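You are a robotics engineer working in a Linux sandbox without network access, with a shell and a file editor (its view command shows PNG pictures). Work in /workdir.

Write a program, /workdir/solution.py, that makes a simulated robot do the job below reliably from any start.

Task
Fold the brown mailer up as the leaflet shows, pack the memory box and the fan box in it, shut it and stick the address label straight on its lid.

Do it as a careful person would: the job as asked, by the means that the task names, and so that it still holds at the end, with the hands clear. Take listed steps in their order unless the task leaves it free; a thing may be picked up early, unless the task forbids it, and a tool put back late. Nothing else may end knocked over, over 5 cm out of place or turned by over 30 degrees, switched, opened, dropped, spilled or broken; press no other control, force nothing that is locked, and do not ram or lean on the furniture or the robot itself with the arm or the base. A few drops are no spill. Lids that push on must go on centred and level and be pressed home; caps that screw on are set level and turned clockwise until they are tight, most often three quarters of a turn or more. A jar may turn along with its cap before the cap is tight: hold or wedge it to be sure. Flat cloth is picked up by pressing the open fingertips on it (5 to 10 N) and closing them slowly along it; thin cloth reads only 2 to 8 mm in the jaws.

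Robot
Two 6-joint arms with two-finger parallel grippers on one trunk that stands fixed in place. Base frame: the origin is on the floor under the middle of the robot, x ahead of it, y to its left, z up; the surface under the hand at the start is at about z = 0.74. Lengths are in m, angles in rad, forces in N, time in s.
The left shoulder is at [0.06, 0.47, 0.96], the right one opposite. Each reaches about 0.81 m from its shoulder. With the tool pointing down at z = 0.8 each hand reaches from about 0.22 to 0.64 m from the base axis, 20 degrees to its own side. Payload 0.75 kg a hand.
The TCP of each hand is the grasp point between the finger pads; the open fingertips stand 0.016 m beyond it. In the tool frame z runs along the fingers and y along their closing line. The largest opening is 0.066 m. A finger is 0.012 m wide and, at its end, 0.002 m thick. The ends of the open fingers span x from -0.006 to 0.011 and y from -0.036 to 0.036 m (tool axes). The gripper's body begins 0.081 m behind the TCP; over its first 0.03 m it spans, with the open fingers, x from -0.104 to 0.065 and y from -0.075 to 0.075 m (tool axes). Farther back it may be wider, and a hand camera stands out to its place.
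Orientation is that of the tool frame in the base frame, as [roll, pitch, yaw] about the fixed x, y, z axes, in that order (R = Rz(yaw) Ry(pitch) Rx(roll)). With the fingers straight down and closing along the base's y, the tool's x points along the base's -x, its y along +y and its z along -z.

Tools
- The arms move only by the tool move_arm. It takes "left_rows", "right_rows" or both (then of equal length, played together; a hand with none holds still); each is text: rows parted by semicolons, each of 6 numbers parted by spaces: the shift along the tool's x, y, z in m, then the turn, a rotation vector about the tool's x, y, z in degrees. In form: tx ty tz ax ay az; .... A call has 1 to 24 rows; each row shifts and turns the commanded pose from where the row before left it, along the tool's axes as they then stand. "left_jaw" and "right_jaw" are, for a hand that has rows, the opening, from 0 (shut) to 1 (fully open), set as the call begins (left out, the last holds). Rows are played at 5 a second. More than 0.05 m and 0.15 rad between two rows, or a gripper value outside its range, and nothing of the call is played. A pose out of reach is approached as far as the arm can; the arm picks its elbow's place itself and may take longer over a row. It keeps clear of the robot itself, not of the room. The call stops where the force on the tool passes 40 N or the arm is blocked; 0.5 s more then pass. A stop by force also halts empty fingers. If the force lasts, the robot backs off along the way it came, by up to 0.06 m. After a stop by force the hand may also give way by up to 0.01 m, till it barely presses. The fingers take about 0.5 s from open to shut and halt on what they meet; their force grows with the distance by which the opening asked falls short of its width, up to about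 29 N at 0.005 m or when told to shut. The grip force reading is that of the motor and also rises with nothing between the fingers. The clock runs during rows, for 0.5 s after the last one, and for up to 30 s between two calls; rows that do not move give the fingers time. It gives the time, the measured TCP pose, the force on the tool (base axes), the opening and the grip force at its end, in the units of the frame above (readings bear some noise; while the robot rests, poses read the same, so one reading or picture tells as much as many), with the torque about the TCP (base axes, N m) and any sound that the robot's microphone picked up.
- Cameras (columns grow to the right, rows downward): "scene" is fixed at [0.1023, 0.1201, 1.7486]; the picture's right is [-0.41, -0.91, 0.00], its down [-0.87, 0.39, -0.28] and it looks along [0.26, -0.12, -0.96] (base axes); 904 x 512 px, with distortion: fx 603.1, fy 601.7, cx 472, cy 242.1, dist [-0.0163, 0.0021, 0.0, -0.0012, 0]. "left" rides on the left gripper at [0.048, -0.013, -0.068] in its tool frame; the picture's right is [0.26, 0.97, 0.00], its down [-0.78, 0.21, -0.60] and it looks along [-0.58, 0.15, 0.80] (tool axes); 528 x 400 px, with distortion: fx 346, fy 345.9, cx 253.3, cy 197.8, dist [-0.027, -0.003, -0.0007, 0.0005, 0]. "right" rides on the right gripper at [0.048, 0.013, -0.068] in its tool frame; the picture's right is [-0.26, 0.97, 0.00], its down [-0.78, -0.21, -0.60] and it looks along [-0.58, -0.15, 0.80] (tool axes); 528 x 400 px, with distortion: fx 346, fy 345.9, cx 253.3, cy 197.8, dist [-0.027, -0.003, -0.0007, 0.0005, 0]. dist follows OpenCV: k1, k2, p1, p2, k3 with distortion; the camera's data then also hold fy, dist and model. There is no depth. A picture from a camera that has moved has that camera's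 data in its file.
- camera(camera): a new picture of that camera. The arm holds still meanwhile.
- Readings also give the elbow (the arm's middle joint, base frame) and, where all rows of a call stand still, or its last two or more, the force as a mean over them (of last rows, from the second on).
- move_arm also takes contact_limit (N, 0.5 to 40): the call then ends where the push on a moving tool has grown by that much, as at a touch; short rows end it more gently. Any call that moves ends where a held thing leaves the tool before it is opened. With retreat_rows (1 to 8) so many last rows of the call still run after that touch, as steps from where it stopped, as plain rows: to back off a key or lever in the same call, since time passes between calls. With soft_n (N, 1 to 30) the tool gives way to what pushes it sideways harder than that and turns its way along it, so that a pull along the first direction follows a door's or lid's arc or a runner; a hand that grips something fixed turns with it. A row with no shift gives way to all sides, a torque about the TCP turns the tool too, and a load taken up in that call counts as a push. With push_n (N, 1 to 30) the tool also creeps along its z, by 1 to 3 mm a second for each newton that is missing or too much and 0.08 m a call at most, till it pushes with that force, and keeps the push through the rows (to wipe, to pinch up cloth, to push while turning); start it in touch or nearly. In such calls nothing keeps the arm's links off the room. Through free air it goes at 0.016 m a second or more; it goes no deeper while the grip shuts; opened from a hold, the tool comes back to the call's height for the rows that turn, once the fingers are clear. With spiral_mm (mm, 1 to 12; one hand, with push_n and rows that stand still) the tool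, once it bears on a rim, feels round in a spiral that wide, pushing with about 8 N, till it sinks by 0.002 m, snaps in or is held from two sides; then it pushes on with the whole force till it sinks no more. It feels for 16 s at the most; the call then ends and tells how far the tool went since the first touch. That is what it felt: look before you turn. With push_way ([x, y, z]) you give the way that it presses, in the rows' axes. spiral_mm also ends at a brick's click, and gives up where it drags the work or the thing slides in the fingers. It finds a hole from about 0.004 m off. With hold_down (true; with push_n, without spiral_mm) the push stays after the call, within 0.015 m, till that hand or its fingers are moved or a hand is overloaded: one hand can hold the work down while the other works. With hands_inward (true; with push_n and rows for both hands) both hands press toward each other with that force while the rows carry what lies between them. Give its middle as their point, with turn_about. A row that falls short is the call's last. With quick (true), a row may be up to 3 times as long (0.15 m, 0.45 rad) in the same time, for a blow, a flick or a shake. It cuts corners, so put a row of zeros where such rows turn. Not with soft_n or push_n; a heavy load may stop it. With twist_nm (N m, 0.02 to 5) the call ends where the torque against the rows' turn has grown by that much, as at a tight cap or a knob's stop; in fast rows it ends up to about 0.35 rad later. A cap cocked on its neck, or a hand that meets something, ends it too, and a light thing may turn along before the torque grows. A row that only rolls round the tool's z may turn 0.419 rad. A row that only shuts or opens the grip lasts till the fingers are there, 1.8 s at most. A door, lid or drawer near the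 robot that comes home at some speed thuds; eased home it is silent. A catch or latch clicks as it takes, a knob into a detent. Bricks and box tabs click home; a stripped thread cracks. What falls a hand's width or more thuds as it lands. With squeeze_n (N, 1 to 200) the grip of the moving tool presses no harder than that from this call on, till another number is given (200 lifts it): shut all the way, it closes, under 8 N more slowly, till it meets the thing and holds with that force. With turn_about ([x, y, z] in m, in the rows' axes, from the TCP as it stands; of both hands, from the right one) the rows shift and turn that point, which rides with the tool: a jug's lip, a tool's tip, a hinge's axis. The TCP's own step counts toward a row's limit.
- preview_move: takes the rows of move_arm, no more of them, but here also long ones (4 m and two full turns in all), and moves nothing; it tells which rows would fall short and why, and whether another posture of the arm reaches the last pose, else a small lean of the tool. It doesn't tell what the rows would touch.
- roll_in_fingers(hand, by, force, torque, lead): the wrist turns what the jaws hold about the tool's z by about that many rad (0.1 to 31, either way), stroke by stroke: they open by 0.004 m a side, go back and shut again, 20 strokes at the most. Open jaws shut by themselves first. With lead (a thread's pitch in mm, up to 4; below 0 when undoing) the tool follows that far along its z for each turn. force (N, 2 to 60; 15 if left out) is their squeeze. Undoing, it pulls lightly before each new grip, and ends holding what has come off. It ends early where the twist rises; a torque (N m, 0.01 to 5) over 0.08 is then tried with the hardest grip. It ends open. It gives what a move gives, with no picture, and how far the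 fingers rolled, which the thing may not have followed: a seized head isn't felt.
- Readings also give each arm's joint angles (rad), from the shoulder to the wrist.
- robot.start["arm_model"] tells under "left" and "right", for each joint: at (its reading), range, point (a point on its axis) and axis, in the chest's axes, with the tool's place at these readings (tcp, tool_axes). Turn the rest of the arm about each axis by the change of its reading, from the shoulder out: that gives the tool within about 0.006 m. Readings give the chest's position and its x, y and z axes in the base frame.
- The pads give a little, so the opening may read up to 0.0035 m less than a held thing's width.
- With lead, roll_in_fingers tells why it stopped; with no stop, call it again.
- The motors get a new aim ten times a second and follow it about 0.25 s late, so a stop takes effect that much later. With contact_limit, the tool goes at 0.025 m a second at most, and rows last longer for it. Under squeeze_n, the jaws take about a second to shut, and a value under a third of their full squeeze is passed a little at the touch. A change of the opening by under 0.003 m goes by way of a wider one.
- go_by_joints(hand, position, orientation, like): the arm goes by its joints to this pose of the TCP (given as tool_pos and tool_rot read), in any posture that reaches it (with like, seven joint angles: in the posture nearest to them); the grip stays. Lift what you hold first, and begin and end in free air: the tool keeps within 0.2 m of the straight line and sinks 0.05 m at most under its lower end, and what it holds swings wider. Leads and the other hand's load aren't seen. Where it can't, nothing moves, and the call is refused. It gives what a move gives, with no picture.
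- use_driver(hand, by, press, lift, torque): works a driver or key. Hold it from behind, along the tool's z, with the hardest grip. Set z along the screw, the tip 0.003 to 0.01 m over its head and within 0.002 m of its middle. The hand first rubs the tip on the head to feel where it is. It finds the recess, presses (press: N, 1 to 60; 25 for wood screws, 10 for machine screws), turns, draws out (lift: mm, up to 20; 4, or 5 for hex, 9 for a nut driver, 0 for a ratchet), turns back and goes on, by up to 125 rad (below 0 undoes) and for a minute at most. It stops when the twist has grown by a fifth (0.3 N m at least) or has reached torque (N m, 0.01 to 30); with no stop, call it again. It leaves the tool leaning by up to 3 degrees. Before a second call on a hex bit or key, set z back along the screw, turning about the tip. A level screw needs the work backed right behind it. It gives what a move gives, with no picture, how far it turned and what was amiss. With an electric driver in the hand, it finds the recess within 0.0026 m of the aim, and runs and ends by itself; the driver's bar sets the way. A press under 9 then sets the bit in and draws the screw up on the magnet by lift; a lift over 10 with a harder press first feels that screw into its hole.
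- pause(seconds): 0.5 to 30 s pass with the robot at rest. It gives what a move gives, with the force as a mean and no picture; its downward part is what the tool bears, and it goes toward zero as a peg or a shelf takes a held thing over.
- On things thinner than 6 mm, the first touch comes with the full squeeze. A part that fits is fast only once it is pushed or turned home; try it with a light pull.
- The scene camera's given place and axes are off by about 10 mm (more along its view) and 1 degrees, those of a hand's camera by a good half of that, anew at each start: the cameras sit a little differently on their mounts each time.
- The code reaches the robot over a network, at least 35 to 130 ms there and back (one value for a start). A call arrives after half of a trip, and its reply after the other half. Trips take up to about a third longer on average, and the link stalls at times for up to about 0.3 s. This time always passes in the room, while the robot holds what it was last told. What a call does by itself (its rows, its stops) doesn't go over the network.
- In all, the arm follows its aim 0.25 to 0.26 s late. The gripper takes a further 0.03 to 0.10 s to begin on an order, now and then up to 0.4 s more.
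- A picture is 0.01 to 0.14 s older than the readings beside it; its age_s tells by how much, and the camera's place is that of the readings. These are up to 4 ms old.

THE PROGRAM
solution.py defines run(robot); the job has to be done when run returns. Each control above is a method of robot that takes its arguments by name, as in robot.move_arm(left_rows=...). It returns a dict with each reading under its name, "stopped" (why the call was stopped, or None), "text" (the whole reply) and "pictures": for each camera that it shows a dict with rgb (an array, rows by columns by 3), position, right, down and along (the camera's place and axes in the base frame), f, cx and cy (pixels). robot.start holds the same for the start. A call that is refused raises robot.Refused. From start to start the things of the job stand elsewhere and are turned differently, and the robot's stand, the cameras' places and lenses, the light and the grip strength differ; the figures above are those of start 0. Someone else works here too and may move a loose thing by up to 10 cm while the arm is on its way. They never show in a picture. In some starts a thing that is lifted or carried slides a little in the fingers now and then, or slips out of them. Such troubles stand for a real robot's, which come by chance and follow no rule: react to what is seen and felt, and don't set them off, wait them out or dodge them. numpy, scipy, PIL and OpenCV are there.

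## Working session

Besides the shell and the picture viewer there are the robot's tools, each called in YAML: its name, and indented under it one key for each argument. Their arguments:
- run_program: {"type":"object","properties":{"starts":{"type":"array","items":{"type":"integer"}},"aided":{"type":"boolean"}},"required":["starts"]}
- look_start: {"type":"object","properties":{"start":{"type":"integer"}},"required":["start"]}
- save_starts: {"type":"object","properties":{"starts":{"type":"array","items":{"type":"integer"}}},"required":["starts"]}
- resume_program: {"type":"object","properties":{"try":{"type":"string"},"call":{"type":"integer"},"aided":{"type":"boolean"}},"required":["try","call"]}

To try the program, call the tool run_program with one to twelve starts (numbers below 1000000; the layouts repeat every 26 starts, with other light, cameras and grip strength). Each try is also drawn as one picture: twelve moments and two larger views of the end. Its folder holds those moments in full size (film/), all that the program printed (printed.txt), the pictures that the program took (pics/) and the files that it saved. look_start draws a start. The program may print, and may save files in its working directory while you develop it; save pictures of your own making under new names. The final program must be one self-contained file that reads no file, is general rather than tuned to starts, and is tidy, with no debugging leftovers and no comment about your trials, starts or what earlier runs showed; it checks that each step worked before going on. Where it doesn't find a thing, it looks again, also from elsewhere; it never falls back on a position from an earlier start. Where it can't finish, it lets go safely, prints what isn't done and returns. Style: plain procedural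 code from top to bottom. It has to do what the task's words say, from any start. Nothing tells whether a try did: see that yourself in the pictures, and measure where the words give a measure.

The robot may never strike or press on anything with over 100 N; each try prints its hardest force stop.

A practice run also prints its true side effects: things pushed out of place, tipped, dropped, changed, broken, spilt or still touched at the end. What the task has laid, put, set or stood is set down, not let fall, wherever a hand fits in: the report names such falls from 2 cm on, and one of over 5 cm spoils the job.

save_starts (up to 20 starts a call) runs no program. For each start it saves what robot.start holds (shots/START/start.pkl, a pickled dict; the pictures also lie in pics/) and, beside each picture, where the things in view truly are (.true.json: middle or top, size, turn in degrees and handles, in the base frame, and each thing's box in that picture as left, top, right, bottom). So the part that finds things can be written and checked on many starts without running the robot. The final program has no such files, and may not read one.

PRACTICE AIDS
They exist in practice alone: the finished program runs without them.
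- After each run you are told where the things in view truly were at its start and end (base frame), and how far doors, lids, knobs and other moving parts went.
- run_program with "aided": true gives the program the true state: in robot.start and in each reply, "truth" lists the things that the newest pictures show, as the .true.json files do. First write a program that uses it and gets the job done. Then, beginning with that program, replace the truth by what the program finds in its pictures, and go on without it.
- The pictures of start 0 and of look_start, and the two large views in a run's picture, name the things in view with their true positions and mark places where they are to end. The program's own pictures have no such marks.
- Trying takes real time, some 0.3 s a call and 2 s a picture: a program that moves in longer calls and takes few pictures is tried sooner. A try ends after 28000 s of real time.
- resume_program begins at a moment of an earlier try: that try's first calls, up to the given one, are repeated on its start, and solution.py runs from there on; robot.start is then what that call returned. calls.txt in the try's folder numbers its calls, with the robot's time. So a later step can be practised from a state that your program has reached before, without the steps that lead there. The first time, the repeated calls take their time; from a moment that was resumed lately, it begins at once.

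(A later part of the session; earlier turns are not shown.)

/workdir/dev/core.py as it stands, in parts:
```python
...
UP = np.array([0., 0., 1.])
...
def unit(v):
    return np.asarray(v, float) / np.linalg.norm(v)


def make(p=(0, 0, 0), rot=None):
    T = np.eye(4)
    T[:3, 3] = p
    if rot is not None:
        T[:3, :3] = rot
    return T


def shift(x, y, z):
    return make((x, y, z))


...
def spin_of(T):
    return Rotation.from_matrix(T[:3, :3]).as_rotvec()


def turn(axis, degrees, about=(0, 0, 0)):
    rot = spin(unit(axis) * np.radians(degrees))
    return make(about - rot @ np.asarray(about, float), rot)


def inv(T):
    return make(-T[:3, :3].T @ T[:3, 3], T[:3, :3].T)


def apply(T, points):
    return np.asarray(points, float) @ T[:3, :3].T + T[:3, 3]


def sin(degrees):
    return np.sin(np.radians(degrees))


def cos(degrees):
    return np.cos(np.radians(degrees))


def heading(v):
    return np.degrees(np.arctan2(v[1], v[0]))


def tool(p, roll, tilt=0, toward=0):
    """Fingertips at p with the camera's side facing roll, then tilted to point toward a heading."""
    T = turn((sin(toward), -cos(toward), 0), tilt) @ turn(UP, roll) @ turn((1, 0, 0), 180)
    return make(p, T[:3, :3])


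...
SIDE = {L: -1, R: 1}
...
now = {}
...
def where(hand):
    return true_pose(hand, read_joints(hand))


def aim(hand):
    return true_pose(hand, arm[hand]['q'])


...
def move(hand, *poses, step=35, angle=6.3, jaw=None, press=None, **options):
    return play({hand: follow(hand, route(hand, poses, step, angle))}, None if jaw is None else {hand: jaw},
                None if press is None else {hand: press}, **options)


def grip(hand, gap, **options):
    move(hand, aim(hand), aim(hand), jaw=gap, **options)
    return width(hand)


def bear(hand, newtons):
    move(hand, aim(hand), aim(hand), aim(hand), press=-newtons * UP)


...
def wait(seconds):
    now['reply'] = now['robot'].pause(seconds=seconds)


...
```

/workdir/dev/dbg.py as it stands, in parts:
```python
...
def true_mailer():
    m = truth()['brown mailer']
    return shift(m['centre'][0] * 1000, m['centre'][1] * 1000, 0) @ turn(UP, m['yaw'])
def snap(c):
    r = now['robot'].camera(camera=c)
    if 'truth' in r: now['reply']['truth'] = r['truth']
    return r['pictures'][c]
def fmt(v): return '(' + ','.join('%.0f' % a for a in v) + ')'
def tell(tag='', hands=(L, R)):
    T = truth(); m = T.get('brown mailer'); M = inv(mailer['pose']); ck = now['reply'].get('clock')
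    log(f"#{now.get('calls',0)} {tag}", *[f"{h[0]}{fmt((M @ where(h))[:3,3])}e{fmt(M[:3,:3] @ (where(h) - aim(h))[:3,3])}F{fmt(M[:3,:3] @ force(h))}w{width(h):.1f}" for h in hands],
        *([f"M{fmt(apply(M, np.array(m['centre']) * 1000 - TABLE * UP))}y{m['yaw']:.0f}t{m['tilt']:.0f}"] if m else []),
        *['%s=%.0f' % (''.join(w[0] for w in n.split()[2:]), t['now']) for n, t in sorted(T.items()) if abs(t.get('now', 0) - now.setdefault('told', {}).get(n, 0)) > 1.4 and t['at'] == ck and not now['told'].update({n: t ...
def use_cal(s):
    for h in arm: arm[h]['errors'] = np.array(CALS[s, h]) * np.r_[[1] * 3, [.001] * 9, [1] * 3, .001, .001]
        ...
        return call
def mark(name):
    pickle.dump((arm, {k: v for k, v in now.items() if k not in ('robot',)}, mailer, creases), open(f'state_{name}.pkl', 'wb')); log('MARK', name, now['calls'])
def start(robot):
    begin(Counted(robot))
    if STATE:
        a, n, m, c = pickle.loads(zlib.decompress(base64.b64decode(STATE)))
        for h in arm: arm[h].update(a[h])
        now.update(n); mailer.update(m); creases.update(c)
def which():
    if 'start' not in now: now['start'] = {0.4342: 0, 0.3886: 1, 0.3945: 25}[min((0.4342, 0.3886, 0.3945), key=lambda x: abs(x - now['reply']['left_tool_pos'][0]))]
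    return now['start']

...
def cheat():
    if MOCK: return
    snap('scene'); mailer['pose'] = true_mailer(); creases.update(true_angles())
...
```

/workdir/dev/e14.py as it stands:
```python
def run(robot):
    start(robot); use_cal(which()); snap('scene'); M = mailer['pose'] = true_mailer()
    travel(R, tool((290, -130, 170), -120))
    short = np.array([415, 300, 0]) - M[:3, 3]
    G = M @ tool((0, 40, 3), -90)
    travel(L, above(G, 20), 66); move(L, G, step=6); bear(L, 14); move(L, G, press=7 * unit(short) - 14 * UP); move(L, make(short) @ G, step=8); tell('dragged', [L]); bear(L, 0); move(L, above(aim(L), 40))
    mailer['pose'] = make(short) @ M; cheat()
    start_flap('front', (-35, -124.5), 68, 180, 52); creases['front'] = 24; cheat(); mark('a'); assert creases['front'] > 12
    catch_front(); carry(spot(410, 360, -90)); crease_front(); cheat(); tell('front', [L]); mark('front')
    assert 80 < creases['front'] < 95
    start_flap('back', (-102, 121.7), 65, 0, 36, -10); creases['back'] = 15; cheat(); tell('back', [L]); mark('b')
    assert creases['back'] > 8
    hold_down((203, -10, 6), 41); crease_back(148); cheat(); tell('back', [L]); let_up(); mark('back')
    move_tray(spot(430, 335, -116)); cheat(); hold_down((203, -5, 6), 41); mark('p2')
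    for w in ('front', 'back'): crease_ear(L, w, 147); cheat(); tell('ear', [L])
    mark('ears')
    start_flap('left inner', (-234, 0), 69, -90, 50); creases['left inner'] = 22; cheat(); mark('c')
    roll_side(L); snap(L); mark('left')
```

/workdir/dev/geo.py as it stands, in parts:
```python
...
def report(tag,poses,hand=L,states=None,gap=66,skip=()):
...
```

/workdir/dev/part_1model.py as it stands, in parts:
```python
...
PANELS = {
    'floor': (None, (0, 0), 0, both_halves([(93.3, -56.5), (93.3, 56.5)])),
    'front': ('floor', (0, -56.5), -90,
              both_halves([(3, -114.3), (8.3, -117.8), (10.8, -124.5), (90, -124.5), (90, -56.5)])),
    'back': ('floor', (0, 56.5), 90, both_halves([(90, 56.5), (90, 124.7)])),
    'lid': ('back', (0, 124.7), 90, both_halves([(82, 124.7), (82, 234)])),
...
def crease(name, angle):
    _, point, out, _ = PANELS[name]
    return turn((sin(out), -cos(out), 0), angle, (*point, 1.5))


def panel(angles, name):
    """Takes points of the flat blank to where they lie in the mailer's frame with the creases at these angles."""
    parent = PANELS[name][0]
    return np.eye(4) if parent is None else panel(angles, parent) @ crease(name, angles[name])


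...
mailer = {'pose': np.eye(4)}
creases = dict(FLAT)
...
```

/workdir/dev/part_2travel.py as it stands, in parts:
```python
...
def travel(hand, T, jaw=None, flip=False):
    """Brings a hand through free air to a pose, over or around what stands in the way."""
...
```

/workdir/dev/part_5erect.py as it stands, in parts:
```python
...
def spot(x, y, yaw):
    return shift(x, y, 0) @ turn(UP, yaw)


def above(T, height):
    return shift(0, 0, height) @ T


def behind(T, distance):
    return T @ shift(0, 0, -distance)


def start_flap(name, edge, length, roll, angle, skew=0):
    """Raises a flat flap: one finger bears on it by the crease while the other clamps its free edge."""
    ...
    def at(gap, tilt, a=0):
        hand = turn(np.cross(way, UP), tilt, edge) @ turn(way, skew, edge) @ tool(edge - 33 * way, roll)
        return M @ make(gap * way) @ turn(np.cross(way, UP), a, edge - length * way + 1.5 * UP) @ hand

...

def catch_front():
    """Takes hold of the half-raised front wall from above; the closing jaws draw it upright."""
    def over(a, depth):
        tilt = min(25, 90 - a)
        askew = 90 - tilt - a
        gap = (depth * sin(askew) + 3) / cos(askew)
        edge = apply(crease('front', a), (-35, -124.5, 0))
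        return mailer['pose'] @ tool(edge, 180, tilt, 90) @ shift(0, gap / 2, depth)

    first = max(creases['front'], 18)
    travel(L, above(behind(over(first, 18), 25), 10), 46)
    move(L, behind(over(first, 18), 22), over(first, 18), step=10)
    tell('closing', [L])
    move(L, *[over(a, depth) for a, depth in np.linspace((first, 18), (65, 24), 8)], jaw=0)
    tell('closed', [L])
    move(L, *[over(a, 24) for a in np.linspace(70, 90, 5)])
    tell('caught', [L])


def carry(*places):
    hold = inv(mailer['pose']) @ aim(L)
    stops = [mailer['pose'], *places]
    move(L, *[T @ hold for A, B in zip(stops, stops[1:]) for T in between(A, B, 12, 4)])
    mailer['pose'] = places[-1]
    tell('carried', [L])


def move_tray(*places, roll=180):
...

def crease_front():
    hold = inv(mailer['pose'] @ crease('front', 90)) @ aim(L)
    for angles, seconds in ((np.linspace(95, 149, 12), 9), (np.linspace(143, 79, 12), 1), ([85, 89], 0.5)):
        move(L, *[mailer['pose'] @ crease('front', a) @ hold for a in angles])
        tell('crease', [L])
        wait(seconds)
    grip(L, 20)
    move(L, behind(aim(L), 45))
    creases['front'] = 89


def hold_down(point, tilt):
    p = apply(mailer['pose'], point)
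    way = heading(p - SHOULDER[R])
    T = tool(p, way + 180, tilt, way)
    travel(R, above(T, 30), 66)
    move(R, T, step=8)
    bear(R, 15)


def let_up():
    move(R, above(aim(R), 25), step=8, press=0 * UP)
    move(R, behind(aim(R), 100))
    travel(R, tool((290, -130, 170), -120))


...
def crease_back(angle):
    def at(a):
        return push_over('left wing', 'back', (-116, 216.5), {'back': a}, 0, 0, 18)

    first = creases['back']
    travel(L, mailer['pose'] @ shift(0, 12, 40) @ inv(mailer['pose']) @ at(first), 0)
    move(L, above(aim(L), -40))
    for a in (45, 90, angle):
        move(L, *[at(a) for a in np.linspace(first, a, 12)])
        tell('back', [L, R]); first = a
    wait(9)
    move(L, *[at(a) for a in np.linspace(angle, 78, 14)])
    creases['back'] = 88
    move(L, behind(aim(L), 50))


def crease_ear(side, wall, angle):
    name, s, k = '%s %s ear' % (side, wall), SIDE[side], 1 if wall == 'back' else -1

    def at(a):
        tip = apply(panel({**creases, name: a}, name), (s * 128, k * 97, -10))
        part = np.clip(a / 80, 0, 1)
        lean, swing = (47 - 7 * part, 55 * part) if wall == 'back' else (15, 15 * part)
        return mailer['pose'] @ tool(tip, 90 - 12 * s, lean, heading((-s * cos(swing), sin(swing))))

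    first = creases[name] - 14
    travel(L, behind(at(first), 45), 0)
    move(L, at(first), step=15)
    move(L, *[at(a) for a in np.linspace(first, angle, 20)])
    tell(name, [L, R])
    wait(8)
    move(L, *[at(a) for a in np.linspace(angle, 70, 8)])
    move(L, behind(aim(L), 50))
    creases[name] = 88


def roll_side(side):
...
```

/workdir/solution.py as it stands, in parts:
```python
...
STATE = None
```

```bash
cd /workdir && sed -i 's/spot(430, 335, -116)/spot(430, 335, -120)/' dev/e14.py && dev/b e14 && python3 dev/mock.py 0 | tail -3; python3 dev/mock.py 25 | tail -5
```

```text
16:56:02
ront ear l(-65,-20,54)e(-1,7,11)F(0,-0,0)w0.0 r(224,-5,-27)e(21,-0,-33)F(-1,-0,0)w66.0 M(108,-5,1)y-90t0
#84 ear l(-134,-22,107)e(-7,6,16)F(0,-0,0)w0.0 M(108,-5,1)y-90t0

<run_path>.Failed: the left hand finds no free way

ont ear l(-65,-21,53)e(-1,6,11)F(-0,-0,1)w0.0 r(225,-6,-27)e(22,-1,-33)F(-0,-0,-0)w66.0 M(92,23,1)y-95t0
#84 ear l(-134,-22,106)e(-7,6,16)F(-0,-0,1)w0.0 M(92,23,1)y-95t0
```

run_program:
  starts: [0]
  aided: true

```text
start 0: the program crashed; ended at 92 s after 55 calls; force stops 0; side effects: mailer left back ear is still touched; mailer left side is still touched; picture: runs/023_start0/film.png
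truly, at the start (base frame, m): brown mailer middle [0.372, 0.244, 0.741], turned -90.0 degrees; memory box middle [0.349, -0.075, 0.748], turned 179.0 degrees; brown mailer inside top [0.376, 0.244, 0.743], turned -90.0 degrees; fan box middle [0.486, -0.017, 0.751], turned 91.0 degrees; address label middle [0.357, -0.228, 0.815], turned -115.0 degrees; brown mailer back wall middle [0.463, 0.244, 0.741], turned to -0.0 degrees (shut 90.0, open 0.0); brown mailer right back ear middle [0.462, 0.129, 0.741], turned to 0.0 degrees (shut 90.0, open 0.0); brown mailer lid middle [0.552, 0.244, 0.741], turned to -0.0 degrees (shut 90.0, open 0.0); brown mailer left back ear middle [0.461, 0.359, 0.741], turned to 0.0 degrees (shut 90.0, open 0.0); brown mailer right outer wall middle [0.373, 0.116, 0.741], turned to -0.0 degrees (shut 90.0, open 0.0); brown mailer right inner wall middle [0.373, 0.042, 0.741], turned to 0.0 degrees (shut 90.0, open 0.0); brown mailer left outer wall middle [0.372, 0.371, 0.741], turned to -0.0 degrees (shut 90.0, open 0.0); brown mailer front wall middle [0.282, 0.243, 0.741], turned to 0.0 degrees (shut 90.0, open 0.0); label feeder middle [0.381, -0.24, 0.777], turned -115.0 degrees; brown mailer right lid wing middle [0.552, 0.137, 0.741], turned to 0.0 degrees (shut 90.0, open 0.0); brown mailer left lid wing middle [0.551, 0.351, 0.741], turned to 0.0 degrees (shut 90.0, open 0.0)
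truly, at the end (base frame, m): brown mailer middle [0.385, 0.363, 0.766], turned -92.0 degrees; memory box middle [0.349, -0.075, 0.748], turned 179.0 degrees; brown mailer inside top [0.389, 0.363, 0.768], turned -92.0 degrees; fan box middle [0.486, -0.017, 0.751], turned 91.0 degrees; address label middle [0.357, -0.228, 0.815], turned -115.0 degrees; brown mailer left back ear middle [0.477, 0.474, 0.78], turned to 1.4 degrees (shut 90.0, open 0.0); brown mailer left outer wall middle [0.389, 0.49, 0.781], turned to -1.3 degrees (shut 90.0, open 0.0); brown mailer left lid wing middle [0.567, 0.464, 0.778], turned to 0.2 degrees (shut 90.0, open 0.0); brown mailer left wall top middle [0.39, 0.527, 0.785], turned to 0.2 degrees (shut 90.0, open 0.0); brown mailer back wall middle [0.475, 0.36, 0.765], turned to -0.5 degrees (shut 90.0, open 0.0); brown mailer left inner wall middle [0.391, 0.563, 0.789], turned to 0.2 degrees (shut 90.0, open 0.0); brown mailer left front ear middle [0.325, 0.475, 0.813], turned to -9.5 degrees (shut 90.0, open 0.0); brown mailer lid middle [0.564, 0.358, 0.764], turned to 0.1 degrees (shut 90.0, open 0.0); brown mailer front wall middle [0.326, 0.361, 0.8], turned to 86.0 degrees (shut 90.0, open 0.0); label feeder middle [0.381, -0.24, 0.777], turned -115.0 degrees; brown mailer tuck flap middle [0.649, 0.355, 0.763], turned to 0.0 degrees (shut 90.0, open 0.0)
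truly, parts that move: brown mailer back wall turns from 90 (shut) to 0 (open) degrees: -0 at the start, -0.5 to -0 on the way, -0.5 at the end; brown mailer right back ear turns from 90 (shut) to 0 (open) degrees: 0 at the start, 0 to 0 on the way, 0 at the end; brown mailer lid turns from 90 (shut) to 0 (open) degrees: -0 at the start, -0 to 0.1 on the way, 0.1 at the end; brown mailer left back ear turns from 90 (shut) to 0 (open) degrees: 0 at the start, 0 to 2.1 on the way, 1.4 at the end; brown mailer right outer wall turns from 90 (shut) to 0 (open) degrees: -0 at the start, -0 to 0.5 on the way, 0 at the end; brown mailer right inner wall turns from 90 (shut) to 0 (open) degrees: 0 at the start, 0 to 0 on the way, 0 at the end; brown mailer left outer wall turns from 90 (shut) to 0 (open) degrees: -0 at the start, -1.3 to 0.1 on the way, -1.3 at the end; brown mailer front wall turns from 90 (shut) to 0 (open) degrees: 0 at the start, 0 to 146.4 on the way, 86 at the end
Traceback (most recent call last):
  File "solution.py", line 725, in run
    assert creases['back'] > 8
           ^^^^^^^^^^^^^^^^^^^
AssertionError
```

```bash
cd /workdir && dev/r 4 0.5
```

```text
runs/023_start0 16:58:31
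#9 dragged l(-68,91,3)e(-12,8,0)F(4,-9,16)w66.2 M(-60,49,1)y-90t0
#15 down tips z -0.2 6.6 l(-34,-97,3)e(1,-0,0)F(0,-0,9)w66.2 M(0,0,1)y-90t0
#19 slid tips z -0.2 5.4 l(-37,-87,3)e(1,-8,-1)F(-1,-6,3)w66.2 M(0,4,1)y-90t0
#22 pinched tips z -0.1 2.6 l(-37,-86,1)e(-2,4,-0)F(-1,-4,13)w58.9 M(-1,7,2)y-91t0
#23 raised l(-37,-72,31)e(-2,4,2)F(-2,-12,28)w58.8 M(-1,7,1)y-91t0 fw=51
#24 waited l(-37,-72,31)e(-2,4,2)F(-3,-10,29)w58.8 M(-1,7,1)y-91t0
MARK a 27
#29 closing l(-35,-106,14)e(-0,-3,-1)F(-2,-4,4)w45.9 M(0,0,2)y-91t0 fw=23
#30 closed l(-33,-74,44)e(2,1,3)F(1,-4,1)w3.0 M(3,11,1)y-91t0 fw=56
#31 caught l(-33,-50,53)e(2,6,8)F(-2,-4,14)w2.6 M(3,12,1)y-92t0 fw=83
#32 carried l(-28,-48,53)e(7,8,7)F(5,5,2)w2.6 M(8,13,1)y-91t0
#33 crease l(-32,-19,34)e(3,0,10)F(-2,-12,17)w2.9 M(3,-2,1)y-90t0 fw=142 lfe=-6 rfe=-6
#35 crease l(-33,-62,52)e(2,3,8)F(0,-3,16)w2.8 M(2,-3,2)y-90t0 fw=85 lfe=-10 rfe=-10
#37 crease l(-33,-54,52)e(2,3,7)F(-1,-7,19)w2.5 M(2,-2,2)y-90t0 fw=94
#41 front l(-37,-57,91)e(-0,-1,0)F(-1,-1,-4)w19.9 M(0,0,2)y-90t0 fw=87
MARK front 41
#45 down tips z 1.3 8.3 l(-103,94,5)e(-1,0,1)F(1,-2,8)w65.0 M(0,0,2)y-90t0
#47 slid tips z 2.1 8.7 l(-102,87,5)e(0,1,1)F(0,9,-4)w65.5 M(1,-3,2)y-89t0
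#50 pinched tips z 0.8 3.2 l(-104,86,2)e(-2,-1,-0)F(1,-0,17)w60.2 M(-2,-14,2)y-94t0
  !! 51 {'stopped': 'stopped in row 7 (left hand): the held thing left the tool; the commanded pose is now the measured one'}
#51 raised l(-104,76,12)e(0,0,0)F(-1,-6,1)w50.8 M(-1,-16,2)y-93t0 lbe=2
#52 waited l(-105,77,12)e(-1,1,0)F(-1,-6,1)w50.8 M(-2,-15,2)y-93t0
#55 back l(-107,93,50)e(1,7,6)F(-1,5,-4)w66.1 M(-0,0,26)y-92t7
MARK b 55
```

```bash
cd /workdir && cat dev/geo.py dev/layouts.py
```

```text
import glob
for f in ['/workdir/dev/core.py']+sorted(glob.glob('/workdir/dev/part_*.py')): exec(open(f).read())
np.set_printoptions(precision=0,suppress=True,linewidth=200)
for h in arm: arm[h].update(errors=np.zeros(17),q=np.array([0,.0,1.4,0,1.4,0]))
def at(x,y,yaw): return shift(x,y,0)@turn(UP,yaw)
def report(tag,poses,hand=L,states=None,gap=66,skip=()):
    for flip in (False,True):
        Q=follow(hand,poses,posture(hand,poses[0],flip))
        if not allowed(Q) and flip: continue
        print(tag,'flip' if flip else '','OK ' if allowed(Q) else 'BAD',np.degrees(Q.min(0)),np.degrees(Q.max(0)),'minq4 %.0f'%np.degrees(abs(Q[:,4]).min()))
        if allowed(Q): break
    room={}; keep=dict(creases)
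    for i,q in enumerate(Q):
        if states: creases.update(states[i])
        for k,v in clearances(hand,[q],gap).items():
            if v<room.get(k,(14,0))[0] and k not in skip: room[k]=(round(float(v)),i)
    creases.update(keep); print('    ',room)
exec(open('/workdir/dev/geo.py').read())
import json,glob,pickle,sys
def things(s):
    T={}
    for f in glob.glob(f'/workdir/shots/{s}/pics/*.true.json'):
        for t in json.load(open(f))['things']: T[t['name']]=t
    return T
def rect(t):
    a,b=np.array(t['size'][:2])*500; return apply(shift(t['centre'][0]*1000,t['centre'][1]*1000,0)@turn(UP,t['yaw']),[(a,b,0),(-a,b,0),(-a,-b,0),(a,-b,0)])
if __name__=='__main__':
  tiles=[]; k=4.
  for s in range(26):
    T=things(s); d=pickle.load(open(f'/workdir/shots/{s}/start.pkl','rb'))['pictures']['scene']
    X,Y=np.meshgrid(np.arange(.86,.14,-k/1000),np.arange(.78,-.46,-k/1000),indexing='ij'); P=np.stack([X,Y,X*0+.74],-1)-d['position']
    z=P@d['along']; u=d['f']*(P@d['right'])/z+d['cx']; v=d['f']*(P@d['down'])/z+d['cy']
    im=cv2.remap(d['rgb'],u.astype(np.float32),v.astype(np.float32),cv2.INTER_LINEAR)
    px=lambda P:np.int32(np.c_[(780-P[:,1])/k,(860-P[:,0])/k])
    m=T['brown mailer']; M=shift(m['centre'][0]*1000,m['centre'][1]*1000,0)@turn(UP,m['yaw'])
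    for n in PANELS: cv2.polylines(im,[px(apply(M,np.c_[PANELS[n][3],np.zeros(len(PANELS[n][3]))]))],True,(255,200,0),1)
    for n,c in (('memory box',(0,80,255)),('fan box',(255,255,255)),('address label',(0,255,0)),('label feeder',(255,0,255)),('mailer leaflet',(255,0,0))):
        if n in T: cv2.polylines(im,[px(rect(T[n]))],True,c,2 if 'box' in n else 1)
    cv2.circle(im,(int(1250/k),int(800/k)),int(740/k),(0,255,255),1)
    cv2.putText(im,str(s),(5,20),0,.7,(0,255,0),2); tiles.append(im)
  tiles+=[0*tiles[0]]*4
  cv2.imwrite('/tmp/a.png',np.vstack([np.hstack(tiles[i:i+5]) for i in range(0,len(tiles),5)])[...,::-1])
```

```bash
cd /workdir && python3 - <<'P'
s=open('dev/part_5erect.py').read()
a=s.index('def catch_front'); b=s.index('def carry')
s=s[:a]+'''def catch(name, edge, length, roll, tilt, twist=0):
    """Takes hold of a half-raised flap from above; the closing jaws draw it up into line with the hand."""
    out = PANELS[name][2]
    way, edge = np.array([cos(out), sin(out), 0]), np.array([*edge, 0])
    depth = 19 / cos(tilt)

    def over(a):
        askew = 90 - tilt - a
        gap = (depth * sin(askew) + 3) / cos(askew)
        rim = apply(turn(np.cross(way, UP), a, edge - length * way + 1.5 * UP), edge)
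        return (mailer['pose'] @ tool(rim, roll, tilt, out + 180) @ shift(0, sin(out - roll) * gap / 2, depth)
                @ turn((0, 1, 0), twist))

    first = max(slope(name), 20)
    opening = (depth * sin(90 - tilt - first) + 3) / cos(90 - tilt - first) + 18
    travel(L, above(behind(over(first), 35), 10), opening)
    move(L, behind(over(first), 30), over(first), step=10)
    tell('closing', [L])
    move(L, *[over(a) for a in np.linspace(first, 90 - tilt, 8)], jaw=0)
    tell('caught', [L])


def slope(name):
    return np.degrees(np.arccos(np.clip(panel(creases, name)[2, 2], -1, 1)))


'''+s[b:]
open('dev/part_5erect.py','w').write(s)
P
cat > dev/e15.py <<'E'
def tt(tag):
    tell(tag + ' hand rot ' + fmt(np.degrees(spin_of(inv(aim(L)) @ where(L)))), [L])
def run(robot):
    start(robot); use_cal(which()); snap('scene'); M = mailer['pose'] = true_mailer()
    travel(R, tool((290, -130, 170), -120))
    start_flap('left inner', (-234, -15), 69, -90, 55); creases['left inner'] = 24; cheat(); mark('a')
    catch('left inner', (-234, -15), 69, -90, 35, -15); mark('b')
    move(L, above(aim(L), 2))
    carry(spot(380, 330, -90)); snap('scene'); tt('carried')
    M = mailer['pose']; hold = inv(M) @ aim(L)
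    for a in (15, 30, 45, 55):
        move(L, *[above(M @ crease('back', -b) @ hold, 3) for b in np.linspace(a - 12, a, 4)]); tt('pitch %d' % a)
    snap('scene'); wait(4); tt('waited')
    move(L, *[above(M @ crease('back', -b) @ hold, 3) for b in np.linspace(50, 0, 10)]); tt('level')
    move(L, M @ hold); carry(spot(430, 330, -90)); M = mailer['pose']
    for a in (15, 30, 40):
        move(L, *[above(M @ crease('front', -b) @ hold, 3) for b in np.linspace(a - 12, a, 4)]); tt('front %d' % a)
    snap('scene'); wait(4); tt('waited')
    move(L, *[above(M @ crease('front', -b) @ hold, 3) for b in np.linspace(40, 0, 10)]); snap('scene'); tt('level')
    move(L, M @ hold); grip(L, 30); move(L, behind(aim(L), 50)); snap('scene'); tt('end')
E
dev/b e15; python3 dev/mock.py 0; cat /tmp/log.txt | cut -c1-100 | tail -12; python3 - <<'P'
exec(open('/workdir/dev/geo.py').read())
H=tool((-200,-15,35),-90,35,0)@turn((0,1,0),-15); print(H[:3,:3].round(2)*100)
M=at(380,330,-90)
report('back',[M@crease('back',-b)@H for b in range(0,56,5)],skip=PANELS,gap=3)
M=at(430,330,-90)
report('front',[M@crease('front',-b)@H for b in range(0,41,5)],skip=PANELS,gap=3)
P
```

```text
17:02:30
mock ok 59 s 6 pictures
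#26 pitch 30 hand rot (-0,-1,0) l(-192,19,78)e(-1,5,4)F(-0,-0,0)w0.0 M(86,-8,1)y-90t0
#27 pitch 45 hand rot (-0,-1,0) l(-192,39,87)e(-0,5,4)F(-0,-0,0)w0.0 M(86,-8,1)y-90t0
#28 pitch 55 hand rot (-0,-1,0) l(-191,52,90)e(-0,5,4)F(-0,-0,0)w0.0 M(86,-8,1)y-90t0
#30 waited hand rot (-0,-1,0) l(-191,52,90)e(-0,5,4)F(-0,-0,0)w0.0 M(86,-8,1)y-90t0
#31 level hand rot (-1,-1,1) l(-195,-11,50)e(-4,4,6)F(-0,-0,0)w0.0 M(86,-8,1)y-90t0
#33 carried l(-191,-10,44)e(-0,5,3)F(-0,-0,0)w0.0 M(86,-58,1)y-90t0
#34 front 15 hand rot (-0,-1,1) l(-195,-22,62)e(-4,4,9)F(-0,-0,0)w0.0 M(86,-58,1)y-90t0
#35 front 30 hand rot (-0,-1,0) l(-193,-39,62)e(-2,1,2)F(-0,-0,0)w0.0 M(86,-58,1)y-90t0
#36 front 40 hand rot (-0,-1,0) l(-193,-49,63)e(-2,1,2)F(-0,-0,0)w0.0 M(86,-58,1)y-90t0
#38 waited hand rot (-0,-1,0) l(-193,-49,63)e(-2,1,2)F(-0,-0,0)w0.0 M(86,-58,1)y-90t0
#40 level hand rot (0,-0,0) l(-192,-10,48)e(-0,5,4)F(-0,-0,0)w0.0 M(86,-58,1)y-90t0
#44 end hand rot (-1,-2,1) l(-225,-21,92)e(-6,7,11)F(-0,-0,0)w30.0 M(86,-58,1)y-90t0
[[ 15. -82.  55.]
 [-97.  -0.  26.]
 [-21. -57. -79.]]
back  OK  [-36.  23.  78.  20.  49. -74.] [-21.  46. 130.  52. 101.  -3.] minq4 49
     {}
front  OK  [ -46.   25.  120.   52.   49. -141.] [-31.  30. 141.  91.  63. -66.] minq4 49
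     {}
```

run_program:
  starts: [0]
  aided: true

```text
start 0: the program ran to its end; ended at 71 s after 45 calls; force stops 0; side effects: none; picture: runs/024_start0/film.png
truly, at the start (base frame, m): brown mailer middle [0.372, 0.244, 0.741], turned -90.0 degrees; memory box middle [0.349, -0.075, 0.748], turned 179.0 degrees; brown mailer inside top [0.376, 0.244, 0.743], turned -90.0 degrees; fan box middle [0.486, -0.017, 0.751], turned 91.0 degrees; address label middle [0.357, -0.228, 0.815], turned -115.0 degrees; brown mailer back wall middle [0.463, 0.244, 0.741], turned to -0.0 degrees (shut 90.0, open 0.0); brown mailer right back ear middle [0.462, 0.129, 0.741], turned to 0.0 degrees (shut 90.0, open 0.0); brown mailer lid middle [0.552, 0.244, 0.741], turned to -0.0 degrees (shut 90.0, open 0.0); brown mailer left back ear middle [0.461, 0.359, 0.741], turned to 0.0 degrees (shut 90.0, open 0.0); brown mailer right outer wall middle [0.373, 0.116, 0.741], turned to -0.0 degrees (shut 90.0, open 0.0); brown mailer right inner wall middle [0.373, 0.042, 0.741], turned to 0.0 degrees (shut 90.0, open 0.0); brown mailer left outer wall middle [0.372, 0.371, 0.741], turned to -0.0 degrees (shut 90.0, open 0.0); brown mailer front wall middle [0.282, 0.243, 0.741], turned to 0.0 degrees (shut 90.0, open 0.0); label feeder middle [0.381, -0.24, 0.777], turned -115.0 degrees; brown mailer right lid wing middle [0.552, 0.137, 0.741], turned to 0.0 degrees (shut 90.0, open 0.0); brown mailer left lid wing middle [0.551, 0.351, 0.741], turned to 0.0 degrees (shut 90.0, open 0.0)
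truly, at the end (base frame, m): brown mailer middle [0.434, 0.328, 0.761], turned -89.0 degrees; memory box middle [0.349, -0.075, 0.748], turned 179.0 degrees; brown mailer inside top [0.439, 0.329, 0.761], turned -89.0 degrees; fan box middle [0.486, -0.017, 0.751], turned 91.0 degrees; address label middle [0.357, -0.228, 0.815], turned -115.0 degrees; brown mailer left inner wall middle [0.437, 0.525, 0.78], turned to 31.4 degrees (shut 90.0, open 0.0); brown mailer left wall top middle [0.431, 0.493, 0.762], turned to 1.2 degrees (shut 90.0, open 0.0); brown mailer left outer wall middle [0.432, 0.456, 0.762], turned to 1.0 degrees (shut 90.0, open 0.0); brown mailer left front ear middle [0.348, 0.441, 0.793], turned to 1.3 degrees (shut 90.0, open 0.0); brown mailer left back ear middle [0.517, 0.446, 0.742], turned to 0.4 degrees (shut 90.0, open 0.0); label feeder middle [0.381, -0.24, 0.777], turned -115.0 degrees; brown mailer front wall middle [0.35, 0.326, 0.793], turned to 1.2 degrees (shut 90.0, open 0.0); brown mailer left lid wing middle [0.608, 0.44, 0.742], turned to 0.7 degrees (shut 90.0, open 0.0); brown mailer back wall middle [0.522, 0.331, 0.742], turned to 19.9 degrees (shut 90.0, open 0.0); brown mailer lid middle [0.61, 0.333, 0.742], turned to 0.3 degrees (shut 90.0, open 0.0); brown mailer right inner wall middle [0.44, 0.127, 0.762], turned to -0.0 degrees (shut 90.0, open 0.0)
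truly, parts that move: brown mailer back wall turns from 90 (shut) to 0 (open) degrees: -0 at the start, -0.1 to 48.5 on the way, 19.9 at the end; brown mailer right back ear turns from 90 (shut) to 0 (open) degrees: 0 at the start, 0 to 0 on the way, 0 at the end; brown mailer lid turns from 90 (shut) to 0 (open) degrees: -0 at the start, -0 to 9.4 on the way, 0.3 at the end; brown mailer left back ear turns from 90 (shut) to 0 (open) degrees: 0 at the start, 0 to 0.4 on the way, 0.4 at the end; brown mailer right outer wall turns from 90 (shut) to 0 (open) degrees: -0 at the start, -0 to -0 on the way, -0 at the end; brown mailer right inner wall turns from 90 (shut) to 0 (open) degrees: 0 at the start, 0 to 0 on the way, -0 at the end; brown mailer left outer wall turns from 90 (shut) to 0 (open) degrees: -0 at the start, -7.4 to 5.7 on the way, 1 at the end; brown mailer front wall turns from 90 (shut) to 0 (open) degrees: 0 at the start, 0 to 10.8 on the way, 1.2 at the end
```

```bash
cd /workdir && dev/r 4 0.5
```

```text
runs/024_start0 17:04:17
#7 down tips z 6.7 -0.1 l(-206,-15,3)e(0,0,1)F(0,0,4)w66.2 M(0,0,1)y-90t0
#11 slid tips z 7.0 -0.0 l(-199,-16,3)e(1,-2,0)F(0,-2,2)w66.1 M(9,2,1)y-89t0
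#14 pinched tips z 2.4 -0.4 l(-197,-16,1)e(2,-1,-0)F(-4,-3,19)w64.1 M(9,2,2)y-89t0
#15 raised l(-180,-16,31)e(3,-1,-0)F(-4,-4,26)w63.6 M(10,5,2)y-88t0 liw=53
#16 waited l(-180,-16,31)e(4,-1,-0)F(-3,-3,25)w63.6 M(10,5,2)y-88t0
MARK a 19
#21 closing l(-207,-17,18)e(-0,-2,0)F(1,-4,4)w33.3 M(0,0,2)y-88t0 liw=27
#22 caught l(-192,-15,39)e(-1,-0,0)F(-3,4,-5)w2.0 M(-1,1,2)y-88t0 liw=44 low=3 lwt=7
MARK b 22
#24 carried l(-190,-16,40)e(1,-1,-1)F(4,-4,2)w2.0 M(1,-1,2)y-91t1
#25 carried hand rot (0,0,-0) l(-190,-16,40)e(1,-1,-1)F(4,-4,2)w2.0 M(1,-1,2)y-91t1
#26 pitch 15 hand rot (-0,-0,-0) l(-192,-3,61)e(-0,-1,0)F(3,-6,3)w2.0 M(0,3,23)y-90t15 bw=10 low=2 l=6
#27 pitch 30 hand rot (0,-0,0) l(-191,14,76)e(-0,-1,1)F(2,-6,3)w2.1 M(0,11,40)y-91t29 bw=20 liw=48 low=-2 l=9
#28 pitch 45 hand rot (0,-0,0) l(-192,32,83)e(-1,-2,0)F(2,-8,3)w2.1 M(0,21,51)y-91t43 bw=35
#29 pitch 55 hand rot (0,-0,0) l(-193,48,86)e(-2,-0,1)F(2,-8,4)w2.3 M(-1,28,54)y-92t53 bw=48 l=6
#31 waited hand rot (0,-0,0) l(-193,48,86)e(-2,0,1)F(2,-7,4)w2.0 M(-1,28,53)y-92t54
#32 level hand rot (-0,-0,0) l(-193,-13,45)e(-2,2,1)F(-1,4,-3)w2.0 M(-2,6,3)y-90t1 bw=20 liw=42 low=6 l=0
#34 carried l(-190,-16,40)e(2,-1,-1)F(2,-5,3)w2.0 M(2,2,1)y-90t0 low=4
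#35 front 15 hand rot (-0,-0,0) l(-192,-25,54)e(-1,1,1)F(-3,4,-3)w2.0 M(-1,2,27)y-89t15 fw=5 liw=48 low=-1
#36 front 30 hand rot (-1,-0,-1) l(-193,-39,61)e(-2,1,1)F(-2,3,5)w2.0 M(-3,-8,55)y-89t29 fw=9 liw=53 low=-6 lwt=9
#37 front 40 hand rot (-0,-0,-1) l(-194,-48,64)e(-3,2,2)F(-0,4,5)w2.4 M(-6,-20,77)y-90t38 fw=11 lfe=4 liw=57 low=-7
#39 waited hand rot (-0,-0,-1) l(-194,-49,64)e(-3,2,2)F(-1,3,4)w2.4 M(-6,-20,77)y-90t38
#41 level hand rot (0,-0,-0) l(-191,-17,43)e(-0,-2,-1)F(2,-5,2)w1.9 M(0,2,3)y-89t1 fw=1 lfe=1 liw=44 low=5 lwt=6
#45 end hand rot (0,-0,-0) l(-219,-26,82)e(-0,1,1)F(1,-0,-4)w29.6 M(2,4,21)y-89t20 liw=31 low=1 lwt=1
```

```bash
cd /workdir
python3 - <<'P'
exec(open('/workdir/dev/geo.py').read())
for tw,tilt,x,y,yaw,top in ((-25,35,410,360,-90,70),(-30,35,390,350,-90,80),(-35,35,390,350,-90,90),(-35,40,390,340,-90,90),(-40,35,400,350,-90,95)):
    H=tool((-190,-15,40),-90,tilt,0)@turn((0,1,0),tw)
    M=at(x,y,yaw)
    report(str((tw,tilt,x,y,top)),[M@crease('back',-b)@H for b in range(0,top+1,5)],skip=PANELS,gap=3)
    creases['front']=88;creases['left inner']=25
    H=at(410,360,-90)@tool((-207,-15,18),-90,tilt,0)@turn((0,1,0),tw)
    report('  catch',[H,behind(H,35)],gap=33)
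P
```

```text
(-25, 35, 410, 360, 70)  OK  [-38.  23.  49.  19.  48. -84.] [-20.  60. 129.  64. 117.  10.] minq4 48
     {}
  catch  OK  [-45.  25. 126.  58.  48. -87.] [-40.  29. 126.  64.  52. -83.] minq4 48
     {'table': (5, 0)}
(-30, 35, 390, 350, 80)  OK  [-40.  19.  48.  18.  46. -96.] [-18.  62. 137.  74. 119.  15.] minq4 46
     {}
  catch  OK  [-46.  24. 129.  66.  48. -96.] [-42.  29. 130.  73.  51. -92.] minq4 48
     {'table': (5, 0)}
(-35, 35, 390, 350, 90)  BAD [ -42.   18.   29.   17.   45. -106.] [-17.  72. 140.  83. 130.  24.] minq4 45
     {}
  catch  OK  [ -48.   25.  132.   74.   48. -105.] [ -43.   30.  134.   81.   51. -101.] minq4 48
     {'table': (5, 0)}
(-35, 40, 390, 340, 90)  BAD [ -42.   19.   38.   21.   48. -104.] [-17.  68. 139.  83. 125.  27.] minq4 48
     {}
  catch  OK  [ -50.   28.  130.   72.   52. -102.] [-45.  32. 131.  79.  55. -98.] minq4 52
     {'table': (4, 0)}
(-40, 35, 400, 350, 95)  BAD [ -41.   17.   11.   16.   43. -114.] [-16.  81. 141.  92. 138.  30.] minq4 43
     {}
  catch  OK  [ -50.   26.  135.   82.   50. -115.] [ -44.   31.  137.   90.   52. -110.] minq4 50
     {'table': (4, 0)}
```

```bash
cd /workdir && python3 - <<'P'
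s=open('dev/part_5erect.py').read()
a=s.index('def crease_front'); b=s.index('def hold_down')
s=s[:a]+'''def crease_front(place):
    catch('front', (-35, -124.5), 68, 180, 25)
    hold = inv(mailer['pose'] @ crease('front', 65)) @ aim(L)

    def swing(*angles):
        move(L, *[mailer['pose'] @ crease('front', a) @ hold for a in angles])
        tell('crease', [L])

    swing(*np.linspace(70, 90, 5))
    carry(place)
    swing(*np.linspace(95, 148, 12))
    wait(9)
    swing(*np.linspace(143, 87, 11))
    grip(L, 20)
    move(L, behind(aim(L), 45))
    creases['front'] = 88


def start_back(place):
    """Tips the floor up by the left flap, so that the table folds the back wall."""
    catch('left inner', (-234, -15), 69, -90, 35, -28)
    carry(place)
    hold = inv(place) @ aim(L)
    path = [above(place @ crease('back', -a) @ hold, 3) for a in np.linspace(0, 76, 14)]
    move(L, *path)
    tell('pitched', [L])
    wait(6)
    move(L, *path[::-1], place @ hold)
    grip(L, 24)
    move(L, behind(aim(L), 50))
    creases.update({'back': 40, 'left inner': 30})


'''+s[b:]
s=s.replace("for a in (45, 90, angle):","for a in (90, angle):")
open('dev/part_5erect.py','w').write(s)
P
cat > dev/e16.py <<'E'
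def run(robot):
    start(robot)
    if not STATE:
        use_cal(which()); snap('scene'); M = mailer['pose'] = true_mailer()
        travel(R, tool((290, -130, 170), -120))
        short = np.array([415, 300, 0]) - M[:3, 3]
        G = M @ tool((0, 40, 3), -90)
        travel(L, above(G, 20), 66); move(L, G, step=6); bear(L, 14); move(L, G, press=7 * unit(short) - 14 * UP); move(L, make(short) @ G, step=8); tell('dragged', [L]); bear(L, 0); move(L, above(aim(L), 40))
        mailer['pose'] = make(short) @ M; cheat()
        start_flap('front', (-35, -124.5), 68, 180, 55); creases['front'] = 24; cheat(); assert creases['front'] > 12
        crease_front(spot(410, 350, -90)); cheat(); tell('front', [L]); mark('front')
    if todo('started'):
        start_flap('left inner', (-234, -15), 69, -90, 55); creases['left inner'] = 24; cheat()
        start_back(spot(390, 350, -90)); cheat(); tell('back', [L]); mark('started')
    if todo('back'):
        hold_down((203, -10, 6), 41); crease_back(148); cheat(); tell('back', [L]); let_up(); mark('back')
    if todo('p2'):
        assert creases['back'] > 70
        move_tray(spot(430, 335, -120)); cheat(); hold_down((203, -5, 6), 41); mark('p2')
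    if todo('ears'):
        for w in ('front', 'back'): crease_ear(L, w, 147); cheat(); tell('ear', [L])
        mark('ears')
    if todo('left'):
        roll_side(L); snap(L); mark('left')
E
python3 - <<'P'
s=open('/workdir/dev/dbg.py').read()
s=s.replace("def mark(name):\n","def todo(name): return name not in now.get('marks', [])\ndef mark(name):\n    now.setdefault('marks', []).append(name)\n")
open('/workdir/dev/dbg.py','w').write(s)
P
dev/b e16; python3 dev/mock.py 0;  python3 dev/mock.py 25
```

```text
17:07:01
y", line 765, in run
    for w in ('front', 'back'): crease_ear(L, w, 147); cheat(); tell('ear', [L])
                                ~~~~~~~~~~^^^^^^^^^^^
  File "/workdir/solution.py", line 639, in crease_ear
    travel(L, behind(at(first), 45), 0)
    ~~~~~~^^^^^^^^^^^^^^^^^^^^^^^^^^^^^
  File "/workdir/solution.py", line 465, in travel
    raise Failed('the %s hand finds no free way' % hand)
<run_path>.Failed: the left hand finds no free way

ront ear l(-65,-21,54)e(-1,6,11)F(0,-0,0)w0.0 r(224,-5,-27)e(21,-0,-33)F(-1,-0,0)w66.0 M(108,-5,1)y-90t0
#88 ear l(-134,-23,108)e(-7,6,16)F(0,-0,0)w0.0 M(108,-5,1)y-90t0

y", line 765, in run
    for w in ('front', 'back'): crease_ear(L, w, 147); cheat(); tell('ear', [L])
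                                ~~~~~~~~~~^^^^^^^^^^^
  File "/workdir/solution.py", line 639, in crease_ear
    travel(L, behind(at(first), 45), 0)
    ~~~~~~^^^^^^^^^^^^^^^^^^^^^^^^^^^^^
  File "/workdir/solution.py", line 465, in travel
    raise Failed('the %s hand finds no free way' % hand)
<run_path>.Failed: the left hand finds no free way

ont ear l(-65,-21,54)e(-1,6,11)F(-0,-0,1)w0.0 r(225,-6,-27)e(22,-1,-33)F(-0,-0,-0)w66.0 M(92,23,1)y-95t0
#88 ear l(-134,-23,107)e(-7,6,16)F(-0,-0,1)w0.0 M(92,23,1)y-95t0
```

```bash
cd /workdir && python3 - <<'P'
exec(open('/workdir/dev/geo.py').read())
creases.update({'front':88,'back':88,'left inner':31})
def ear(side,wall,P,angle=147):
    mailer['pose']=P
    name, s, k = '%s %s ear' % (side, wall), SIDE[side], 1 if wall == 'back' else -1
    def at_(a):
        tip = apply(panel({**creases, name: a}, name), (s * 128, k * 97, -10))
        part = np.clip(a / 80, 0, 1)
        lean, swing = (47 - 7 * part, 55 * part) if wall == 'back' else (15, 15 * part)
        return mailer['pose'] @ tool(tip, 90 - 12 * s, lean, heading((-s * cos(swing), sin(swing))))
    A=np.linspace(-23,angle,18)
    report(wall,[behind(at_(-23),45)]+[at_(a) for a in A],states=[{name:-9}]+[{name:max(a,-9)} for a in A],gap=0)
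for yaw in (-110,-116,-120,-126):
    print(yaw); ear(L,'front',at(430,335,yaw)); ear(L,'back',at(430,335,yaw))
P
```

```text
-110
front  OK  [-11.  15. 111.  15.  45. 150.] [  1.  25. 119.  21.  57. 158.] minq4 45
     {'left front ear': (1, 3), 'front': (11, 18)}
back  OK  [-15.  25.  53.  38.  35.  98.] [ -5.  58. 124.  78.  98. 154.] minq4 35
     {'left back ear': (1, 3)}
-116
front  OK  [-11.  18. 106.  14.  48. 146.] [  1.  27. 115.  20.  60. 153.] minq4 48
     {'left front ear': (1, 3), 'front': (11, 18)}
back  OK  [-14.  27.  39.  37.  38. 100.] [ -5.  65. 120.  71. 105. 156.] minq4 38
     {'left back ear': (1, 3)}
-120
front  OK  [-10.  20. 103.  13.  50. 143.] [  1.  29. 111.  19.  62. 150.] minq4 50
     {'left front ear': (1, 3), 'front': (11, 18)}
back  BAD [-13.  29.  24.  36.  41. 101.] [ -5.  73. 117.  67. 113. 159.] minq4 41
     {'left back ear': (1, 3)}
-126
front  OK  [ -9.  23.  99.  12.  52. 140.] [  2.  31. 108.  18.  65. 146.] minq4 52
     {'left front ear': (1, 3), 'front': (11, 18)}
back  BAD [-11.  31.  11.  35.  45. 102.] [ -4.  79. 113.  62. 120. 160.] minq4 45
     {'left back ear': (1, 3)}
```

```bash
cd /workdir && sed -i 's/spot(430, 335, -120)/spot(420, 340, -116)/' dev/e16.py; dev/b e16; python3 dev/mock.py 0
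```

```text
17:07:37
mock ok 218 s 4 pictures
```

run_program:
  starts: [0]
  aided: true

```text
start 0: the program crashed; ended at 127 s after 66 calls; force stops 0; side effects: mailer right inner is still touched; picture: runs/025_start0/film.png
truly, at the start (base frame, m): brown mailer middle [0.372, 0.244, 0.741], turned -90.0 degrees; memory box middle [0.349, -0.075, 0.748], turned 179.0 degrees; brown mailer inside top [0.376, 0.244, 0.743], turned -90.0 degrees; fan box middle [0.486, -0.017, 0.751], turned 91.0 degrees; address label middle [0.357, -0.228, 0.815], turned -115.0 degrees; brown mailer back wall middle [0.463, 0.244, 0.741], turned to -0.0 degrees (shut 90.0, open 0.0); brown mailer right back ear middle [0.462, 0.129, 0.741], turned to 0.0 degrees (shut 90.0, open 0.0); brown mailer lid middle [0.552, 0.244, 0.741], turned to -0.0 degrees (shut 90.0, open 0.0); brown mailer left back ear middle [0.461, 0.359, 0.741], turned to 0.0 degrees (shut 90.0, open 0.0); brown mailer right outer wall middle [0.373, 0.116, 0.741], turned to -0.0 degrees (shut 90.0, open 0.0); brown mailer right inner wall middle [0.373, 0.042, 0.741], turned to 0.0 degrees (shut 90.0, open 0.0); brown mailer left outer wall middle [0.372, 0.371, 0.741], turned to -0.0 degrees (shut 90.0, open 0.0); brown mailer front wall middle [0.282, 0.243, 0.741], turned to 0.0 degrees (shut 90.0, open 0.0); label feeder middle [0.381, -0.24, 0.777], turned -115.0 degrees; brown mailer right lid wing middle [0.552, 0.137, 0.741], turned to 0.0 degrees (shut 90.0, open 0.0); brown mailer left lid wing middle [0.551, 0.351, 0.741], turned to 0.0 degrees (shut 90.0, open 0.0)
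truly, at the end (base frame, m): brown mailer middle [0.422, 0.334, 0.742], turned -89.0 degrees; memory box middle [0.349, -0.075, 0.748], turned 179.0 degrees; brown mailer inside top [0.426, 0.334, 0.743], turned -89.0 degrees; fan box middle [0.486, -0.017, 0.751], turned 91.0 degrees; address label middle [0.357, -0.228, 0.815], turned -115.0 degrees; brown mailer right inner wall middle [0.426, 0.132, 0.741], turned to 0.1 degrees (shut 90.0, open 0.0); brown mailer right wall top middle [0.425, 0.169, 0.741], turned to -0.1 degrees (shut 90.0, open 0.0); brown mailer right outer wall middle [0.425, 0.206, 0.741], turned to -0.0 degrees (shut 90.0, open 0.0); brown mailer right front ear middle [0.361, 0.218, 0.773], turned to -6.5 degrees (shut 90.0, open 0.0); brown mailer left inner wall middle [0.419, 0.535, 0.742], turned to 0.1 degrees (shut 90.0, open 0.0); brown mailer left wall top middle [0.42, 0.499, 0.742], turned to -0.1 degrees (shut 90.0, open 0.0); brown mailer left front ear middle [0.357, 0.448, 0.773], turned to -6.2 degrees (shut 90.0, open 0.0); brown mailer right back ear middle [0.513, 0.22, 0.742], turned to 0.1 degrees (shut 90.0, open 0.0); brown mailer left outer wall middle [0.42, 0.461, 0.742], turned to 0.0 degrees (shut 90.0, open 0.0); brown mailer front wall middle [0.361, 0.333, 0.775], turned to 82.5 degrees (shut 90.0, open 0.0); brown mailer right lid wing middle [0.604, 0.23, 0.742], turned to 0.1 degrees (shut 90.0, open 0.0)
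truly, parts that move: brown mailer back wall turns from 90 (shut) to 0 (open) degrees: -0 at the start, -0.1 to 0.7 on the way, -0 at the end; brown mailer right back ear turns from 90 (shut) to 0 (open) degrees: 0 at the start, 0 to 0.1 on the way, 0.1 at the end; brown mailer lid turns from 90 (shut) to 0 (open) degrees: -0 at the start, -0 to -0 on the way, 0 at the end; brown mailer left back ear turns from 90 (shut) to 0 (open) degrees: 0 at the start, 0 to 0.1 on the way, 0.1 at the end; brown mailer right outer wall turns from 90 (shut) to 0 (open) degrees: -0 at the start, -0 to 0.4 on the way, -0 at the end; brown mailer right inner wall turns from 90 (shut) to 0 (open) degrees: 0 at the start, 0 to 0.1 on the way, 0.1 at the end; brown mailer left outer wall turns from 90 (shut) to 0 (open) degrees: -0 at the start, -0 to 0.1 on the way, 0 at the end; brown mailer front wall turns from 90 (shut) to 0 (open) degrees: 0 at the start, 0 to 144.7 on the way, 82.5 at the end
Traceback (most recent call last):
  File "solution.py", line 760, in run
    hold_down((203, -10, 6), 41); crease_back(148); cheat(); tell('back', [L]); let_up(); mark('back')
                                  ~~~~~~~~~~~^^^^^
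  File "solution.py", line 618, in crease_back
    travel(L, mailer['pose'] @ shift(0, 12, 40) @ inv(mailer['pose']) @ at(first), 0)
    ~~~~~~^^^^^^^^^^^^^^^^^^^^^^^^^^^^^^^^^^^^^^^^^^^^^^^^^^^^^^^^^^^^^^^^^^^^^^^^^^^
  File "solution.py", line 465, in travel
    raise Failed('the %s hand finds no free way' % hand)
<run_path>.Failed: the left hand finds no free way
```

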